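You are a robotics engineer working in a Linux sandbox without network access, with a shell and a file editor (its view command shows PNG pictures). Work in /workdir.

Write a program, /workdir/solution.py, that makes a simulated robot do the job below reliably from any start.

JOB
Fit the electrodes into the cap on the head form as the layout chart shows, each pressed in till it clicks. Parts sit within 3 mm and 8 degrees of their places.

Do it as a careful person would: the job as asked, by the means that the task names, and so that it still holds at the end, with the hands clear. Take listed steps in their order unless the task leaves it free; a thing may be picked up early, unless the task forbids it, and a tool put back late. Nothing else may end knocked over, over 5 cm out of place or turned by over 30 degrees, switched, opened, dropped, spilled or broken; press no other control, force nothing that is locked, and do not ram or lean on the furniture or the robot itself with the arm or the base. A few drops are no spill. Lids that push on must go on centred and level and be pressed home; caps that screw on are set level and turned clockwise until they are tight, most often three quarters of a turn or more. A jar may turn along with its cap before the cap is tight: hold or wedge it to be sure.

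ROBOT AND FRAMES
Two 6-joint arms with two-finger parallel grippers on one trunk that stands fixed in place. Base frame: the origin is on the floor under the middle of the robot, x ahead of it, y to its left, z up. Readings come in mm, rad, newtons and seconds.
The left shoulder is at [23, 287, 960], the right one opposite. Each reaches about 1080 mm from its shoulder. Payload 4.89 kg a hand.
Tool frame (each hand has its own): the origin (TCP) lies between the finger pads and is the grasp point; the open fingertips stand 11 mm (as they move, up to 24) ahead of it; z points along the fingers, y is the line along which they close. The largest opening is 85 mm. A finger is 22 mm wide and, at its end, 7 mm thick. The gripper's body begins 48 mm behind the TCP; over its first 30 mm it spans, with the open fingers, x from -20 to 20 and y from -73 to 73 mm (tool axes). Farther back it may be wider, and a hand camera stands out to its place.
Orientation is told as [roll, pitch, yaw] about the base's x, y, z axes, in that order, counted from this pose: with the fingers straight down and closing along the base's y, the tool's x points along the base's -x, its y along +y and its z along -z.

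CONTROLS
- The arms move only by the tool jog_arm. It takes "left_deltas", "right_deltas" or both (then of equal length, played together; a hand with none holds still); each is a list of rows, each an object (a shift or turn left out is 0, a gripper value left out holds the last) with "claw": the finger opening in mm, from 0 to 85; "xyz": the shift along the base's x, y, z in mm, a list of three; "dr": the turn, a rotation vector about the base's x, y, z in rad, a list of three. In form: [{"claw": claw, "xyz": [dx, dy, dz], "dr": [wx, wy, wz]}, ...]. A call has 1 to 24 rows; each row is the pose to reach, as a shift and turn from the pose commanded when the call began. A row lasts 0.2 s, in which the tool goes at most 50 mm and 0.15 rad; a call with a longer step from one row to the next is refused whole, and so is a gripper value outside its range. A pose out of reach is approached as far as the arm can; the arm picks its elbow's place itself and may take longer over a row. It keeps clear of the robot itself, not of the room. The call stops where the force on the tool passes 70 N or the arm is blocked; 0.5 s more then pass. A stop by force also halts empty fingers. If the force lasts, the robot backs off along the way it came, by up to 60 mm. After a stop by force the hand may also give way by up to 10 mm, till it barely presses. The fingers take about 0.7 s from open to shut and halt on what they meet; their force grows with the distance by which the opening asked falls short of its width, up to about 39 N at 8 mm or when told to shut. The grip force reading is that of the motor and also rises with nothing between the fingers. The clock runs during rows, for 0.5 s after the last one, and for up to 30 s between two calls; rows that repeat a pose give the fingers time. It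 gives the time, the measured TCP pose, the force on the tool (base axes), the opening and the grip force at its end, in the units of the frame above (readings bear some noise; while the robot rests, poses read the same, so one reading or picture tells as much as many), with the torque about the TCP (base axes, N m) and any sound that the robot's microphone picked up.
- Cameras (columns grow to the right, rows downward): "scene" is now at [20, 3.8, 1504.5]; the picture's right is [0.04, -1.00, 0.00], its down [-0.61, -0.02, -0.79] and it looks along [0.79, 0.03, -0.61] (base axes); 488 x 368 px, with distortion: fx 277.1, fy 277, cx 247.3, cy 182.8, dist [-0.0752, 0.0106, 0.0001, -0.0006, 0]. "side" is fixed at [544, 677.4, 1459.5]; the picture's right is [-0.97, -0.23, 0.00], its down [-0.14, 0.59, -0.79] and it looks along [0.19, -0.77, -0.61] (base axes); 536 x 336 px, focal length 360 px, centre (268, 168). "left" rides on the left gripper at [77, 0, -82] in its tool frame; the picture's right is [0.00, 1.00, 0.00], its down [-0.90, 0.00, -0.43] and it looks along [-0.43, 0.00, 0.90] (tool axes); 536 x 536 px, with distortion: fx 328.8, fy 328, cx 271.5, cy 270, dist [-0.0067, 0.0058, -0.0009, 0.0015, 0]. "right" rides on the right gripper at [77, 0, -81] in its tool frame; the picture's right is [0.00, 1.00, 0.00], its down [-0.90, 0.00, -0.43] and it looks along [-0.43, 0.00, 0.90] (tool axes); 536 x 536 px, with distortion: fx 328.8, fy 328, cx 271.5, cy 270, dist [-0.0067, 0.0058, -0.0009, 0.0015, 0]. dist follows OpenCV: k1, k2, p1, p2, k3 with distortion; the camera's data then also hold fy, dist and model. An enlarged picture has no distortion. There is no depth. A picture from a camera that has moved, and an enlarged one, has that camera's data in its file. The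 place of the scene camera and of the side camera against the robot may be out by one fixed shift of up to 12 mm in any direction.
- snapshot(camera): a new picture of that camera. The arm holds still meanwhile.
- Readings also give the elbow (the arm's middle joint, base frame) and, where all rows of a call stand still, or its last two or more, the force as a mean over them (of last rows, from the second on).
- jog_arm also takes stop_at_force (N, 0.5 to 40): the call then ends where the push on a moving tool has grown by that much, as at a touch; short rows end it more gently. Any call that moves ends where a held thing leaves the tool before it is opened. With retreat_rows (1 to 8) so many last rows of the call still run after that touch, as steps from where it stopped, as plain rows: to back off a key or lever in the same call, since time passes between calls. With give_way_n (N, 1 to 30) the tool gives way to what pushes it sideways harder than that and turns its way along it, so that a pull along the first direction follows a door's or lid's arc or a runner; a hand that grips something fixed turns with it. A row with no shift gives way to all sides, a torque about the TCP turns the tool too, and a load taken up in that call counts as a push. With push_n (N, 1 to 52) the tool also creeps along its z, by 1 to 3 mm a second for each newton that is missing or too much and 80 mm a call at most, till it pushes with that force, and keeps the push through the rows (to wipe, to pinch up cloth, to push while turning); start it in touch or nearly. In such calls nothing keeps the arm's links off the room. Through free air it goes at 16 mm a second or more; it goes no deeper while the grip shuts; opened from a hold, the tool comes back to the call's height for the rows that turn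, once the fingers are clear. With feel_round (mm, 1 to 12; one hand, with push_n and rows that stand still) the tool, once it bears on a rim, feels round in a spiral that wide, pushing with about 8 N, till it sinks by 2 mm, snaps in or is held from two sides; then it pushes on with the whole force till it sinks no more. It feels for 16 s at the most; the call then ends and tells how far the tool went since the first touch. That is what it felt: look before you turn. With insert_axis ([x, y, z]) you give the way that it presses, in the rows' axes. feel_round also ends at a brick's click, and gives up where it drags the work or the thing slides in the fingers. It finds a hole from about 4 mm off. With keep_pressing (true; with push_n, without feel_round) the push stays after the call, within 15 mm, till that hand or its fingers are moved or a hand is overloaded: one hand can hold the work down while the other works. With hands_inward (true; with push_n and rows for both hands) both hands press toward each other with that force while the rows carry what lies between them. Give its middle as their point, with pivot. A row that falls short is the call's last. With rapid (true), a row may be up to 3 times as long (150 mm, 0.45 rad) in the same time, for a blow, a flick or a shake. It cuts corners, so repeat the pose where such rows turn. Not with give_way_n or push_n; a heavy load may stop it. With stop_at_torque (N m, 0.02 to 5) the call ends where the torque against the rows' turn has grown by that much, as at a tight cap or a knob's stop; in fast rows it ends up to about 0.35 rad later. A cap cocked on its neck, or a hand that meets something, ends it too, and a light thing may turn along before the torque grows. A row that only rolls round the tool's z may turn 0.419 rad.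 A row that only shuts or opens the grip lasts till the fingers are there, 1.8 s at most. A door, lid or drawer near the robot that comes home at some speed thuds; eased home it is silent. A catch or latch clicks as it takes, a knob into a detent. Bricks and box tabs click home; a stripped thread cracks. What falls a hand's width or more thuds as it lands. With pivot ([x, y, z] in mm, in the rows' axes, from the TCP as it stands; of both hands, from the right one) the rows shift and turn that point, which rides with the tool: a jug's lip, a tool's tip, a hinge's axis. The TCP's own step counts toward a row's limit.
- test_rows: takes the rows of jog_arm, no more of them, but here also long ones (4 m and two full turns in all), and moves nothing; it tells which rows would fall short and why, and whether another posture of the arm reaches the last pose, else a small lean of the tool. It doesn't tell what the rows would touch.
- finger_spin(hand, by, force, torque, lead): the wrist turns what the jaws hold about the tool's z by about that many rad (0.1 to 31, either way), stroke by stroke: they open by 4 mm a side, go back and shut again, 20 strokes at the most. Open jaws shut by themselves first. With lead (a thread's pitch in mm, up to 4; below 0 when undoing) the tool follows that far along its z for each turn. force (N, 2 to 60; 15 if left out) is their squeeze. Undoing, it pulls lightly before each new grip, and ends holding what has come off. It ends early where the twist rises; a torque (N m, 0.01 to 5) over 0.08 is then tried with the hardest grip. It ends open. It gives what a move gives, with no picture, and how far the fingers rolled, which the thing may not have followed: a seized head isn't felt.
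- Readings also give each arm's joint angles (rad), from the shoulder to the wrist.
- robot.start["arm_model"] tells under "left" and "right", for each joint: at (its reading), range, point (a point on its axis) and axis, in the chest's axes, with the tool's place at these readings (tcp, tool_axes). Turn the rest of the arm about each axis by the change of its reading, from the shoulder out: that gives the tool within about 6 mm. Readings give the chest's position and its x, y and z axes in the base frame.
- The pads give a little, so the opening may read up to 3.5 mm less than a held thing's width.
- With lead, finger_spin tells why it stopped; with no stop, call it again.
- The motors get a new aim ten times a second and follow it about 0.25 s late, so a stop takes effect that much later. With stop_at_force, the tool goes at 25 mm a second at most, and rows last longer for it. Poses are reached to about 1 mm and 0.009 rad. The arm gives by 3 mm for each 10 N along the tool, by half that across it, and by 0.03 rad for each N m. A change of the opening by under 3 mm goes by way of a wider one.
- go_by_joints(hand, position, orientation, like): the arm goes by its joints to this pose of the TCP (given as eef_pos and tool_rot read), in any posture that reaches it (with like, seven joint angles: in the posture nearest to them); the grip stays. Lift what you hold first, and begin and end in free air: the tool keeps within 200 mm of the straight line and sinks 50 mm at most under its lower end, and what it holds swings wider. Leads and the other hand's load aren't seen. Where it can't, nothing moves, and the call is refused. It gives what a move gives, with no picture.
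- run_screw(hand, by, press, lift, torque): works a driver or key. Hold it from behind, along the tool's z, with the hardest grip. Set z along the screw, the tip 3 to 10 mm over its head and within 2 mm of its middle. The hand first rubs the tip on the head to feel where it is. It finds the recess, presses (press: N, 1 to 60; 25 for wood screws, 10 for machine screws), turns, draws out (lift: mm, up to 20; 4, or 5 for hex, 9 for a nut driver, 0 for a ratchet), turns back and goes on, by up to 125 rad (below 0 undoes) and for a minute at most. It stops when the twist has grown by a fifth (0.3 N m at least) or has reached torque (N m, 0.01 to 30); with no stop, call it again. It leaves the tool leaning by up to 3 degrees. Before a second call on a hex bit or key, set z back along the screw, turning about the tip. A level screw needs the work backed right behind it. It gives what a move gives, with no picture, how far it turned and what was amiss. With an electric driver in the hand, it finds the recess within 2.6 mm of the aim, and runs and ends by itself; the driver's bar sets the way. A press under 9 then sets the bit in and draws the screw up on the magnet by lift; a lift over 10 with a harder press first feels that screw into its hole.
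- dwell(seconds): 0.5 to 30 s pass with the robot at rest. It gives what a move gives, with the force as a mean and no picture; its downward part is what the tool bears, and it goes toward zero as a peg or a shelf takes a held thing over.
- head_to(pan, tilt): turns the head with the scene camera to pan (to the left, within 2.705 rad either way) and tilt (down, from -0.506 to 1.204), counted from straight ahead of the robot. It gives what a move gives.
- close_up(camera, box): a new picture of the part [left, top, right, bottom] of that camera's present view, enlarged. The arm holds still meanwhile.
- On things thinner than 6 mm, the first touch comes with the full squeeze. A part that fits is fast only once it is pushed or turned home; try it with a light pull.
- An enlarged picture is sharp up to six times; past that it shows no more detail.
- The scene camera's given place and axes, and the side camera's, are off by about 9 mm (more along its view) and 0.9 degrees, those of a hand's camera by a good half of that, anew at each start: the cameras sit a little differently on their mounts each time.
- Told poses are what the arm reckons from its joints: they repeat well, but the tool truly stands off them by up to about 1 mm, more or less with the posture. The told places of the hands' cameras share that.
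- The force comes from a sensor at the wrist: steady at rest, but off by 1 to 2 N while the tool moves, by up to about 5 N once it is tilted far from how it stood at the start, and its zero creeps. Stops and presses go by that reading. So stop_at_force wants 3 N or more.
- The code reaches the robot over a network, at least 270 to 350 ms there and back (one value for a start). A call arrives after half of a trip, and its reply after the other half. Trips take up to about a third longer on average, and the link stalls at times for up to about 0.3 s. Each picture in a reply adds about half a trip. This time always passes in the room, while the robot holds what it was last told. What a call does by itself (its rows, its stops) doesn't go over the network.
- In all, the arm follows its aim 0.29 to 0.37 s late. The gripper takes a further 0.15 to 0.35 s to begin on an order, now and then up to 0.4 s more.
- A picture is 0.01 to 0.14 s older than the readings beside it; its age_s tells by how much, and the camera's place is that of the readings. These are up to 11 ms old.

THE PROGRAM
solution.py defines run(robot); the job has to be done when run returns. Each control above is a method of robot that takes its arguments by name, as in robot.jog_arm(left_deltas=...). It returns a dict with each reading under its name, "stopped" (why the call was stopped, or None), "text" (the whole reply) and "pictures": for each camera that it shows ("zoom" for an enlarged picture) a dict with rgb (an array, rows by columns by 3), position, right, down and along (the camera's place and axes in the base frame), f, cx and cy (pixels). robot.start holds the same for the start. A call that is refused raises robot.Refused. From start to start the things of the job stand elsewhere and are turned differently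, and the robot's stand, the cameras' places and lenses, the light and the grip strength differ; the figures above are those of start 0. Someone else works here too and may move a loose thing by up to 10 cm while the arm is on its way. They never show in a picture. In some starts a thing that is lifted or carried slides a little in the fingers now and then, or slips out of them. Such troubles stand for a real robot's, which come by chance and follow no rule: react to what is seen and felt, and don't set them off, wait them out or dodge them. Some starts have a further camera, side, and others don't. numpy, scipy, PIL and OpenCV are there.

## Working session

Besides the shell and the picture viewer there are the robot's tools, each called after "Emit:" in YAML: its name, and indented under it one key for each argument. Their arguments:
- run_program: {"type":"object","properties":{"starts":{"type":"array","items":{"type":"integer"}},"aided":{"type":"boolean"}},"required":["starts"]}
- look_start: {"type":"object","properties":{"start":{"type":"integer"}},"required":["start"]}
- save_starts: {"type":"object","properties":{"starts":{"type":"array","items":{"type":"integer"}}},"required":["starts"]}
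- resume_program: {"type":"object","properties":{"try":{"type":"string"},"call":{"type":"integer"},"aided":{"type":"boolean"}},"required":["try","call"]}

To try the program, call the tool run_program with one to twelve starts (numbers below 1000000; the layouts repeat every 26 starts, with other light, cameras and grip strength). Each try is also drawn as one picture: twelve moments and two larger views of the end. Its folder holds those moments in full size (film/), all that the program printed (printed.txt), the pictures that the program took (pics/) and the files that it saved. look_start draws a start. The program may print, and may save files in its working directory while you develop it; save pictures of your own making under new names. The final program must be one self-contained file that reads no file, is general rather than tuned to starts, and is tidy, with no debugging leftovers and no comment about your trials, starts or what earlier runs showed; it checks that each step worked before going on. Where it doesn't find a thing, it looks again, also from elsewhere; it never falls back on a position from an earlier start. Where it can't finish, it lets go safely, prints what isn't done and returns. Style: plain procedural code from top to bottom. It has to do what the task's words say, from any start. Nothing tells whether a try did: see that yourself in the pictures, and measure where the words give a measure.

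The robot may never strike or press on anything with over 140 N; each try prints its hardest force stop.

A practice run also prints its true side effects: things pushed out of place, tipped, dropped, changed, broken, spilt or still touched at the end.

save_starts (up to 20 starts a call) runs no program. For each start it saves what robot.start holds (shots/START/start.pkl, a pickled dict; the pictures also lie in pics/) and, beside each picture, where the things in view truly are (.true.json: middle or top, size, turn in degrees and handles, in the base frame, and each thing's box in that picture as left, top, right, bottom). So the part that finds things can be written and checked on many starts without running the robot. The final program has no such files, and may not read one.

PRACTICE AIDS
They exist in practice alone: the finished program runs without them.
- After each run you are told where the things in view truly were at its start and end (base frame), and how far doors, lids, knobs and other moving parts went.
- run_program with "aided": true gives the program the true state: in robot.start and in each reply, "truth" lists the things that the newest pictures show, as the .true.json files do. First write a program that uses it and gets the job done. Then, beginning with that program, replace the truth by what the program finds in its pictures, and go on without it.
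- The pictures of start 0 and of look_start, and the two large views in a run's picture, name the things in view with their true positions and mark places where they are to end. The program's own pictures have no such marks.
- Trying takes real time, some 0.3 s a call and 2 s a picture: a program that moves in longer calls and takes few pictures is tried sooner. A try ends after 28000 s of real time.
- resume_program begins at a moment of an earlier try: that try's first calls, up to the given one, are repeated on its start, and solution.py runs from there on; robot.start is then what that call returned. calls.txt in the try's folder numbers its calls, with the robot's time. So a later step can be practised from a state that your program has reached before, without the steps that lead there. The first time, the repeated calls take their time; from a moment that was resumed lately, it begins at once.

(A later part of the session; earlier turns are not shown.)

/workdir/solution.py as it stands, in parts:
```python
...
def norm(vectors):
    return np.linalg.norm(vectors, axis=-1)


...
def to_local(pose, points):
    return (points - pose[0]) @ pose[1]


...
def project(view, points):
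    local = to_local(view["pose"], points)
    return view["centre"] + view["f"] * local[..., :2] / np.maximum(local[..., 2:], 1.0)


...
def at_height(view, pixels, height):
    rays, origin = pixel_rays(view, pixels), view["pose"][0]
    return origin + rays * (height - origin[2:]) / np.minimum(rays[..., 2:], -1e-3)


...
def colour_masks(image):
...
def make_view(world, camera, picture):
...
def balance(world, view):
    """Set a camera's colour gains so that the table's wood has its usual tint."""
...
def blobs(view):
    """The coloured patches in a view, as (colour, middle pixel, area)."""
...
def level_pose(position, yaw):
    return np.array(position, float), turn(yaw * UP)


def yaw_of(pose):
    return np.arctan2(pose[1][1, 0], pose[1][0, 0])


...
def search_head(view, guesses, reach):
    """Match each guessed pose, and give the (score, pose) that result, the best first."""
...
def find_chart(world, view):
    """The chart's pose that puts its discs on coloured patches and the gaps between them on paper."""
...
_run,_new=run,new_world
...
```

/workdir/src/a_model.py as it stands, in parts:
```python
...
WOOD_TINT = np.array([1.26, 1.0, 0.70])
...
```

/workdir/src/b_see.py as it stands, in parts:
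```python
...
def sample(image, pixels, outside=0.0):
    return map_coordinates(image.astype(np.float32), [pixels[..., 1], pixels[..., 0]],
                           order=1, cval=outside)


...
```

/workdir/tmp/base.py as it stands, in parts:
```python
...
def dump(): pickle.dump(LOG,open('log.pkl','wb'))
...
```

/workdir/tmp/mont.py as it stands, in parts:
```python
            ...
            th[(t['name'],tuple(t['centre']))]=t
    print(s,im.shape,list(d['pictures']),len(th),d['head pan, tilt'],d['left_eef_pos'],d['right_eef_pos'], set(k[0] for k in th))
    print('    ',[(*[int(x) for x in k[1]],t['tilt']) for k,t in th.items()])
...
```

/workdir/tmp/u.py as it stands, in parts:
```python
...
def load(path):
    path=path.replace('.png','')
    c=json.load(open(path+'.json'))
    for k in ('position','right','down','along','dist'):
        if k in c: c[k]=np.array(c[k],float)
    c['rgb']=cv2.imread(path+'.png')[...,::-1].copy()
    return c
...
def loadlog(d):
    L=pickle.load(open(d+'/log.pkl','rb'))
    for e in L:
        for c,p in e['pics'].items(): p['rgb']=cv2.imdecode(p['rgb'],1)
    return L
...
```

View /workdir/tmp/b.png

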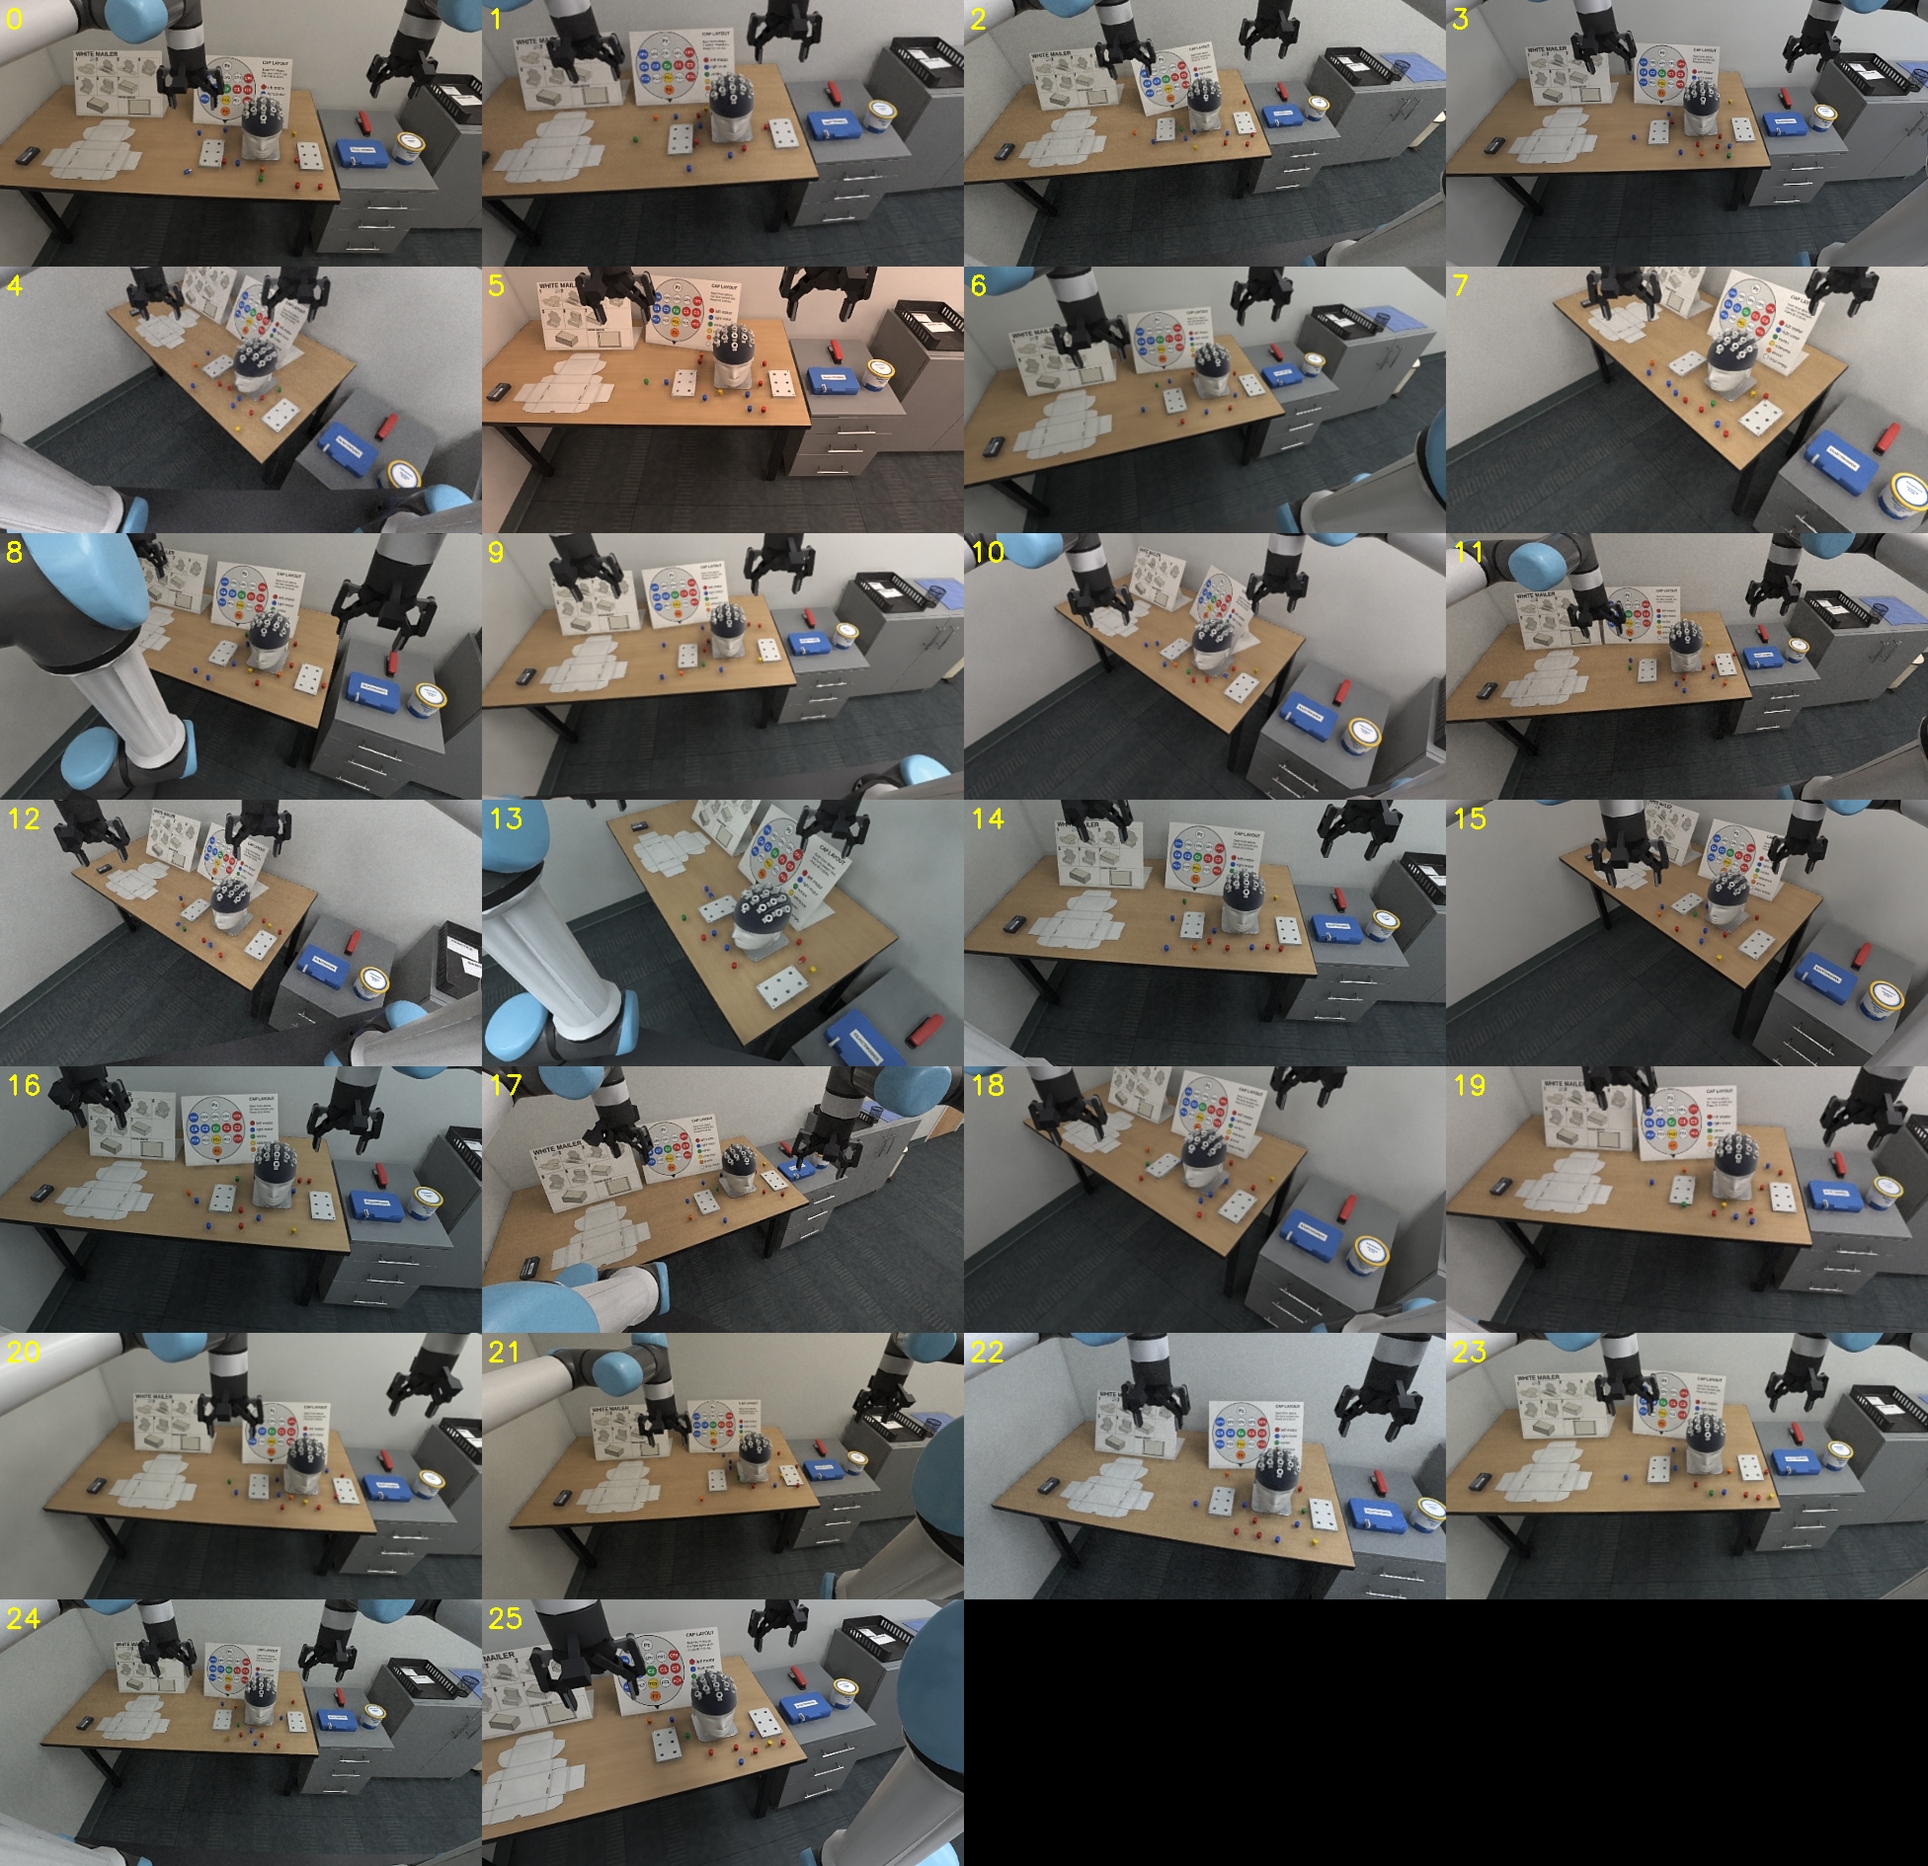

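```bash
cd /workdir && cat > tmp/t3.py <<'E'
import sys; sys.path.insert(0,'tmp'); sys.path.insert(0,'.')
from u import *
import solution as S, time
np.set_printoptions(precision=2,suppress=True,linewidth=200)
out={}
for s in range(26):
    st=pickle.load(open(f'shots/{s}/start.pkl','rb'))
    class R: start=st
    w=S._new(R)
    v=S.make_view(w,'scene',st['pictures']['scene']); S.balance(w,v); v['grey']=v['image'].mean(2); v['masks']=S.colour_masks(v['image'])
    g=[S.level_pose((x,y,953.4),np.arctan2(y,x)+yaw) for x in range(500,1200,160) for y in range(-560,561,160) for yaw in(-.9,-.45,0,.45,.9)]
    sc,h=S.search_head(v,g,90)[0]
    sc,h=S.search_head(v,[S.level_pose(h[0],y) for y in np.arange(-1.1,1.1,.05)],30)[0]
    w['head']=h
    cs,ch=S.find_chart(w,v)
    E=[t for t in json.load(open(f'shots/{s}/pics/000_scene.true.json'))['things'] if 'electrode' in t['name']]
    # camera shift from the true electrodes
    B=S.blobs(v); d=[]; els=[]
    for t in E:
        c=np.array(t['centre']); c[2]+=4*(t['tilt']<45)
        if 'box' in t:
            b=np.array(t['box'],float); 
            q=min(B,key=lambda b:S.norm(b[1]-S.project(v,c)))
            if S.norm(q[1]-S.project(v,c))<9: d.append(S.project(v,c)-q[1])
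    d=np.median(d,0)
    h=(S.at_height(v,S.project(v,h[0])+d,953.4),h[1]); ch=(S.at_height(v,S.project(v,ch[0])+d,ch[0][2]),ch[1])
    # desk extent in the head's frame
    m=cv2.morphologyEx(v['masks']['wood'].astype(np.uint8),cv2.MORPH_OPEN,np.ones((3,3)))
    n,labs,stt,_=cv2.connectedComponentsWithStats(m); k=1+stt[1:,4].argmax()
    px=np.argwhere(labs==k)[:,::-1]+d
    q=S.to_local(h,S.at_height(v,px,720.)); q=q[(q[:,1]<250)]
    out[s]=dict(head=h,chart=ch,E=E,shift=d,box=(np.percentile(q[:,0],.3),np.percentile(q[:,0],99.7),np.percentile(q[:,1],.3)))
    print(s,round(sc,2),h[0][:2].round(),round(S.yaw_of(h),2),'chart',round(cs,1),S.to_local(h,ch[0])[:2].round(),round(S.yaw_of(ch)-S.yaw_of(h),2),'desk',np.round(out[s]['box']),len(E))
pickle.dump(out,open('tmp/layouts.pkl','wb'))
E
python3 tmp/t3.py
```

```text
0 0.58 [811. -32.] -0.05 chart 6.4 [225. 170.] 0.0 desk [-241.  463. -277.] 11
1 0.55 [778. -85.] 0.0 chart 8.5 [256. 248.] 0.0 desk [-258.  452. -279.] 11
numpy/_core/fromnumeric.py:3860: RuntimeWarning: Mean of empty slice.
  return _methods._mean(a, axis=axis, dtype=dtype,
numpy/_core/_methods.py:144: RuntimeWarning: invalid value encountered in scalar divide
  ret = ret.dtype.type(ret / rcount)
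Traceback (most recent call last):
  File "/workdir/tmp/t3.py", line 32, in <module>
    out[s]=dict(head=h,chart=ch,E=E,shift=d,box=(np.percentile(q[:,0],.3),np.percentile(q[:,0],99.7),np.percentile(q[:,1],.3)))
                                                 ~~~~~~~~~~~~~^^^^^^^^^^^
IndexError: index -1 is out of bounds for axis 0 with size 0
```

```bash
cd /workdir && python3 - <<'E'
s=open('tmp/t3.py').read()
a=s.index("    B=S.blobs(v)"); b=s.index("    h=(S.at_height")
s=s[:a]+'''    im=v['image']; ch_=im/np.maximum(im.sum(2,keepdims=True),.05); odd=np.minimum(S.norm(ch_-S.WOOD_TINT/S.WOOD_TINT.sum()),.3)*((im.max(2)-im.min(2))>.3*im.max(2))*(im.max(2)>.2)
    px=S.project(v,np.array([np.array(t['centre'])+[0,0,4*(t['tilt']<45)] for t in E if 'box' in t]))
    sh=np.array([(a,b) for a in np.arange(-10,10,.5) for b in np.arange(-10,10,.5)])
    d=sh[S.sample(cv2.GaussianBlur(np.float32(odd),(0,0),1),px[None]-sh[:,None]).sum(1).argmax()]
'''+s[b:]
open('tmp/t3.py','w').write(s)
E
python3 tmp/t3.py
```

```text
0 0.58 [812. -35.] -0.05 chart 6.4 [225. 169.] 0.0 desk [-242.  463. -277.] 11
1 0.55 [779. -84.] 0.0 chart 8.5 [256. 249.] 0.0 desk [-259.  453. -278.] 11Traceback (most recent call last):
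  File "/workdir/tmp/t3.py", line 19, in <module>
    px=S.project(v,np.array([np.array(t['centre'])+[0,0,4*(t['tilt']<45)] for t in E if 'box' in t]))
  File "/workdir/solution.py", line 342, in project
    local = to_local(view["pose"], points)
  File "/workdir/solution.py", line 91, in to_local
    return (points - pose[0]) @ pose[1]
            ~~~~~~~^~~~~~~~~
ValueError: operands could not be broadcast together with shapes (0,) (3,) 
```

```bash
cd /workdir && python3 - <<'E'
s=open('tmp/t3.py').read()
s=s.replace(" for t in E if 'box' in t]"," for t in E]")
s=s.replace("""    E=[t for t in json.load(open(f'shots/{s}/pics/000_scene.true.json'))['things'] if 'electrode' in t['name']]""",
"""    E=list({tuple(t['centre']):t for f in glob.glob(f'shots/{s}/pics/*.true.json') for t in json.load(open(f))['things'] if 'electrode' in t['name']}.values())""")
s=s.replace("px=S.project(v,np.array([np.array(t['centre'])+[0,0,4*(t['tilt']<45)] for t in E]))","px=S.project(v,np.array([np.array(t['centre'])+[0,0,4*(t['tilt']<45)] for t in E]).reshape(-1,3))")
s=s.replace(".sum(1).argmax()]",".sum(1).argmax()]*(len(E)>2)")
open('tmp/t3.py','w').write(s)
E
python3 tmp/t3.py
```

```text
0 0.58 [812. -35.] -0.05 chart 6.4 [225. 169.] 0.0 desk [-242.  463. -277.] 11
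1 0.55 [779. -84.] 0.0 chart 8.5 [256. 249.] 0.0 desk [-259.  453. -278.] 11
2 0.65 [757. -82.] -0.05 chart 8.1 [185. 187.] 0.35 desk [-239.  469. -274.] 11
3 0.62 [771. -83.] -0.05 chart 9.1 [232. 196.] -0.1 desk [-252.  465. -278.] 11
4 0.68 [631. -37.] -0.8 chart 4.3 [245. 256.] -0.05 desk [-248.  462. -274.] 11
5 0.53 [815. -36.] -0.05 chart 1.0 [-132. -362.] 0.4 desk [-248.  928. -284.] 11
6 0.64 [ 764. -283.] -0.05 chart 6.8 [274. 211.] -0.05 desk [-244.  455. -272.] 9
7 0.64 [ 772. -108.] -0.75 chart 7.4 [272. 142.] 0.05 desk [-255.  455. -291.] 11
8 0.59 [724. 271.] 0.05 chart 8.1 [246. 217.] 0.05 desk [-255.  456. -284.] 11
9 0.69 [763. -79.] -0.05 chart 6.6 [271. 261.] 0.15 desk [-243.  464. -276.] 11
10 0.7 [ 772. -107.] -0.75 chart 3.7 [351. 220.] -0.35 desk [-248.  455. -282.] 11
11 0.73 [774. -84.] 0.0 chart 6.1 [268. 286.] -0.15 desk [-249.  457. -270.] 11
12 0.69 [ 702. -108.] -0.75 chart 4.1 [282. 254.] -0.25 desk [-252.  449. -285.] 11
13 0.67 [557.  30.] -0.8 chart 8.3 [231. 230.] -0.05 desk [-247.  452. -270.] 11
14 0.54 [760. -82.] 0.0 chart 8.5 [278. 198.] -0.15 desk [-234.  453. -272.] 11
15 0.65 [ 839. -176.] -0.75 chart 6.7 [286. 187.] 0.15 desk [-241.  453. -277.] 11
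16 0.56 [815. -32.] 0.0 chart 9.3 [274. 269.] 0.2 desk [-237.  462. -276.] 10
17 0.6 [805. 269.] 0.65 chart 7.7 [242. 312.] 0.05 desk [-259.  474. -287.] 11
18 0.65 [ 779. -107.] -0.75 chart 7.3 [279. 202.] 0.05 desk [-256.  451. -289.] 11
19 0.64 [765. -84.] -0.05 chart 7.8 [223. 280.] 0.2 desk [-244.  467. -274.] 11
20 0.65 [ 765. -183.] -0.1 chart 5.8 [194. 164.] 0.15 desk [-258.  456. -285.] 11
21 0.61 [ 809. -233.] -0.1 chart 7.5 [265. 214.] 0.05 desk [-247.  474. -279.] 11
22 0.52 [760. -81.] -0.05 chart 8.0 [264. 170.] 0.2 desk [-243.  472. -283.] 11
23 0.7 [769. -84.] -0.05 chart 6.2 [253. 195.] -0.2 desk [-249.  452. -272.] 11
24 0.71 [814. -29.] 0.0 chart 8.1 [235. 177.] -0.1 desk [-235.  465. -275.] 11
25 0.56 [ 722. -234.] -0.05 chart 7.6 [236. 202.] -0.1 desk [-253.  458. -272.] 11
```

```bash
cd /workdir && python3 - <<'E'
import sys; sys.path.insert(0,'tmp')
from u import *
L=loadlog('runs/006_start0')
for i,e in enumerate(L[:22]):
    if 'right_force' in e:
        rows=e['args'].get('right_deltas',[])
        print(i,e['call'],len(rows),np.round(rows[-1].get('xyz',[0,0,0]),1) if rows else '',rows[0].get('claw') if rows else '',{k:v for k,v in e['args'].items() if 'deltas' not in k},e['right_eef_pos'],e['right_force'],e['right_wrist_torque'],e['right_grip_width'],repr(e.get('heard')),e['stopped'])
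print(L[8].keys()); print(L[8]['text'])
D=pickle.load(open('tmp/layouts.pkl','rb'))
import solution as S
for s,d in D.items():
    c=np.array([t['centre'] for t in d['E']]); q=S.to_local(d['head'],c)
    dd=S.norm(c[:,None,:2]-c[None,:,:2])+1e3*np.eye(len(c))
    print(s,int(dd.min()),[tuple(int(x) for x in p[:2]) for p in q if abs(p[0])<112 and abs(p[1])<108 or p[0]>120])
E
```

```text
0 jog_arm 2 [  1.4   2.5 -10.3] None {} [823.9, -30.8, 995.3] [-0.4, 0.0, 0.0] [0.0, -0.05, 0.01] 16.7 None None
1 jog_arm 2 [ 0.1  0.3 -7.3] None {} [824.1, -30.9, 987.8] [-0.1, -0.3, -0.7] [0.06, -0.02, 0.0] 16.7 None None
2 jog_arm 2 [-0.1  0.4 -2.8] None {} [824.0, -29.6, 984.6] [0.1, -1.1, -0.2] [0.18, 0.0, 0.0] 16.7 None None
3 jog_arm 2 [ 0.  -0.9 -2.6] None {} [824.1, -30.1, 982.3] [-0.2, 2.8, 0.9] [0.07, 0.0, -0.01] 16.7 None None
4 jog_arm 2 [-0.1 -0.4 -2.3] None {} [824.1, -29.9, 980.5] [1.0, 2.9, 1.6] [0.19, -0.01, 0.0] 16.7 None None
5 jog_arm 2 [-0.1 -0.6 -1.5] None {} [824.0, -30.1, 979.6] [0.7, 4.6, 3.2] [0.23, 0.02, -0.01] 16.7 None None
6 jog_arm 2 [ 0.  -0.4 -1.6] None {} [824.1, -29.4, 978.6] [0.7, 6.2, 4.1] [0.24, -0.06, 0.0] 16.7 'snap' None
7 jog_arm 2 [-0.1 -1.1 -1.6] None {} [824.0, -29.4, 978.6] [1.7, 9.9, 6.8] [0.26, 0.01, -0.01] 16.7 None None
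8 jog_arm 2 [ 0.  -1.1 -2.6] None {} [823.9, -29.5, 978.6] [2.2, 12.2, 10.4] [0.27, -0.01, 0.01] 16.7 None None
9 jog_arm 2 [ 0.1 -1.  -3.6] None {} [823.8, -29.4, 978.6] [1.0, 13.8, 17.6] [0.37, -0.12, 0.0] 16.7 None None
10 jog_arm 2 [ 0.2 -1.1 -4.6] None {} [823.9, -29.4, 978.6] [0.8, 15.8, 23.1] [0.4, -0.14, 0.0] 16.7 None None
11 jog_arm 2 [ 0.1 -1.1 -5.6] None {} [824.1, -29.6, 977.3] [0.8, 17.4, 30.8] [0.46, -0.06, 0.03] 16.7 None None
12 jog_arm 2 [-0.1 -0.9 -5.3] None {} [824.2, -29.6, 977.2] [0.3, 19.3, 39.6] [0.44, -0.1, 0.04] 16.7 None None
14 jog_arm 2 [-0.2 -0.9  2.8] None {} [824.2, -29.6, 977.2] [3.5, 22.0, 34.0] [0.64, -0.17, -0.03] 16.7 None None
15 jog_arm 2 [-0.2 -0.9  4.8] None {} [824.3, -29.5, 977.2] [4.3, 23.8, 26.5] [0.88, -0.21, -0.06] 16.7 None None
16 jog_arm 2 [-0.3 -1.   6.8] None {} [824.3, -29.5, 977.2] [5.6, 27.1, 15.7] [0.89, -0.23, 0.04] 16.7 None None
17 jog_arm 2 [-0.3 -1.   2.8] None {} [823.8, -30.8, 977.3] [5.4, 28.3, 9.5] [0.89, -0.24, 0.01] 16.7 'pop' None
18 jog_arm 2 [0.2 0.3 2.7] 28 {} [823.4, -37.1, 977.0] [1.4, 12.6, 7.0] [0.37, -0.05, -0.03] 30.4 'snap' None
19 jog_arm 3 [ 0.6  6.6 43. ] None {} [823.7, -35.5, 1016.3] [0.0, -0.2, -0.5] [0.03, 0.01, -0.01] 28.5 'pop' None
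21 jog_arm 5 [-123.7    5.     3.7] 85 {} [700.5, -30.1, 1019.7] [0.6, -0.6, 0.1] [0.11, 0.09, -0.01] 85.1 None None
dict_keys(['stopped', 'text', 'clock', 'left_eef_pos', 'left_tool_rot', 'left_force', 'left_wrist_torque', 'left_grip_width', 'left_gripper_force', 'left_joint angles', 'left_elbow', 'right_eef_pos', 'right_tool_rot', 'right_force', 'right_wrist_torque', 'right_grip_width', 'right_gripper_force', 'right_joint angles', 'right_elbow', "right joints allow a turn about the tool's z of", 'chest position', 'chest axes', 'head pan, tilt', 'call', 'args', 'last', 'pics'])
clock: 146.1
left_eef_pos: [450.1, 450.2, 1130.7]
left_tool_rot: [0.0, 0.0, -0.003]
left_force: [-0.4, -0.8, 0.7]
left_wrist_torque: [0.12, -0.05, 0.0]
left_grip_width: 85.1
left_gripper_force: 0.1
left_joint angles: [-0.426, -0.295, 0.0, 1.85, 1.553, 1.571, -0.429]
left_elbow: [-49.9, 362.0, 1367.2]
right_eef_pos: [823.9, -29.5, 978.6]
right_tool_rot: [0.003, -0.005, -0.002]
right_force: [2.2, 12.2, 10.4]
right_wrist_torque: [0.27, -0.01, 0.01]
right_grip_width: 16.7
right_gripper_force: 38.7
right_joint angles: [0.314, 0.988, 0.0, 0.515, 1.51, 1.569, 0.316]
right_elbow: [395.0, -303.9, 1194.0]
right joints allow a turn about the tool's z of: [2.618, -3.316]
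chest position: [-0.0, 0.3, 960.0]
chest axes: [[1.0, 0.0, 0.0002], [0.0, 1.0, -0.0004], [-0.0002, 0.0004, 1.0]]
head pan, tilt: [0.037, 0.66]
0 44 [(-95, 86)]
1 49 [(102, 96)]
2 54 [(128, -217), (-69, 56), (-107, 95), (-88, -97)]
3 50 [(156, -152), (-83, -80)]
4 43 [(46, -107), (-103, 48), (-38, -85), (-110, -22)]
5 43 [(122, 147), (-96, 51), (-39, -102), (-102, -51)]
6 66 [(145, -54), (-80, -86)]
7 46 [(9, -105)]
8 66 [(-80, -73), (-101, 42), (121, -95), (47, 107)]
9 56 [(44, 94), (147, -174), (161, -119), (147, 125)]
10 48 [(-105, -53), (-33, -102)]
11 47 [(-62, -75)]
12 41 []
13 37 [(108, -87)]
14 49 [(162, -160), (-63, 104)]
15 54 [(-91, -64), (122, -5), (4, 102)]
16 41 [(25, -81)]
17 88 [(131, -197), (163, -28), (-78, -103), (108, 62)]
18 48 [(142, -238), (132, -50), (22, -94), (-71, -82)]
19 45 [(-108, 29), (138, -140)]
20 51 [(-102, 46), (-95, 97)]
21 49 [(-40, 81), (-97, 12), (162, -158), (145, 159), (-89, -93)]
22 61 [(-99, -94), (-48, 100)]
23 46 [(-62, -98)]
24 55 [(-76, 104)]
25 49 [(98, -58)]
```

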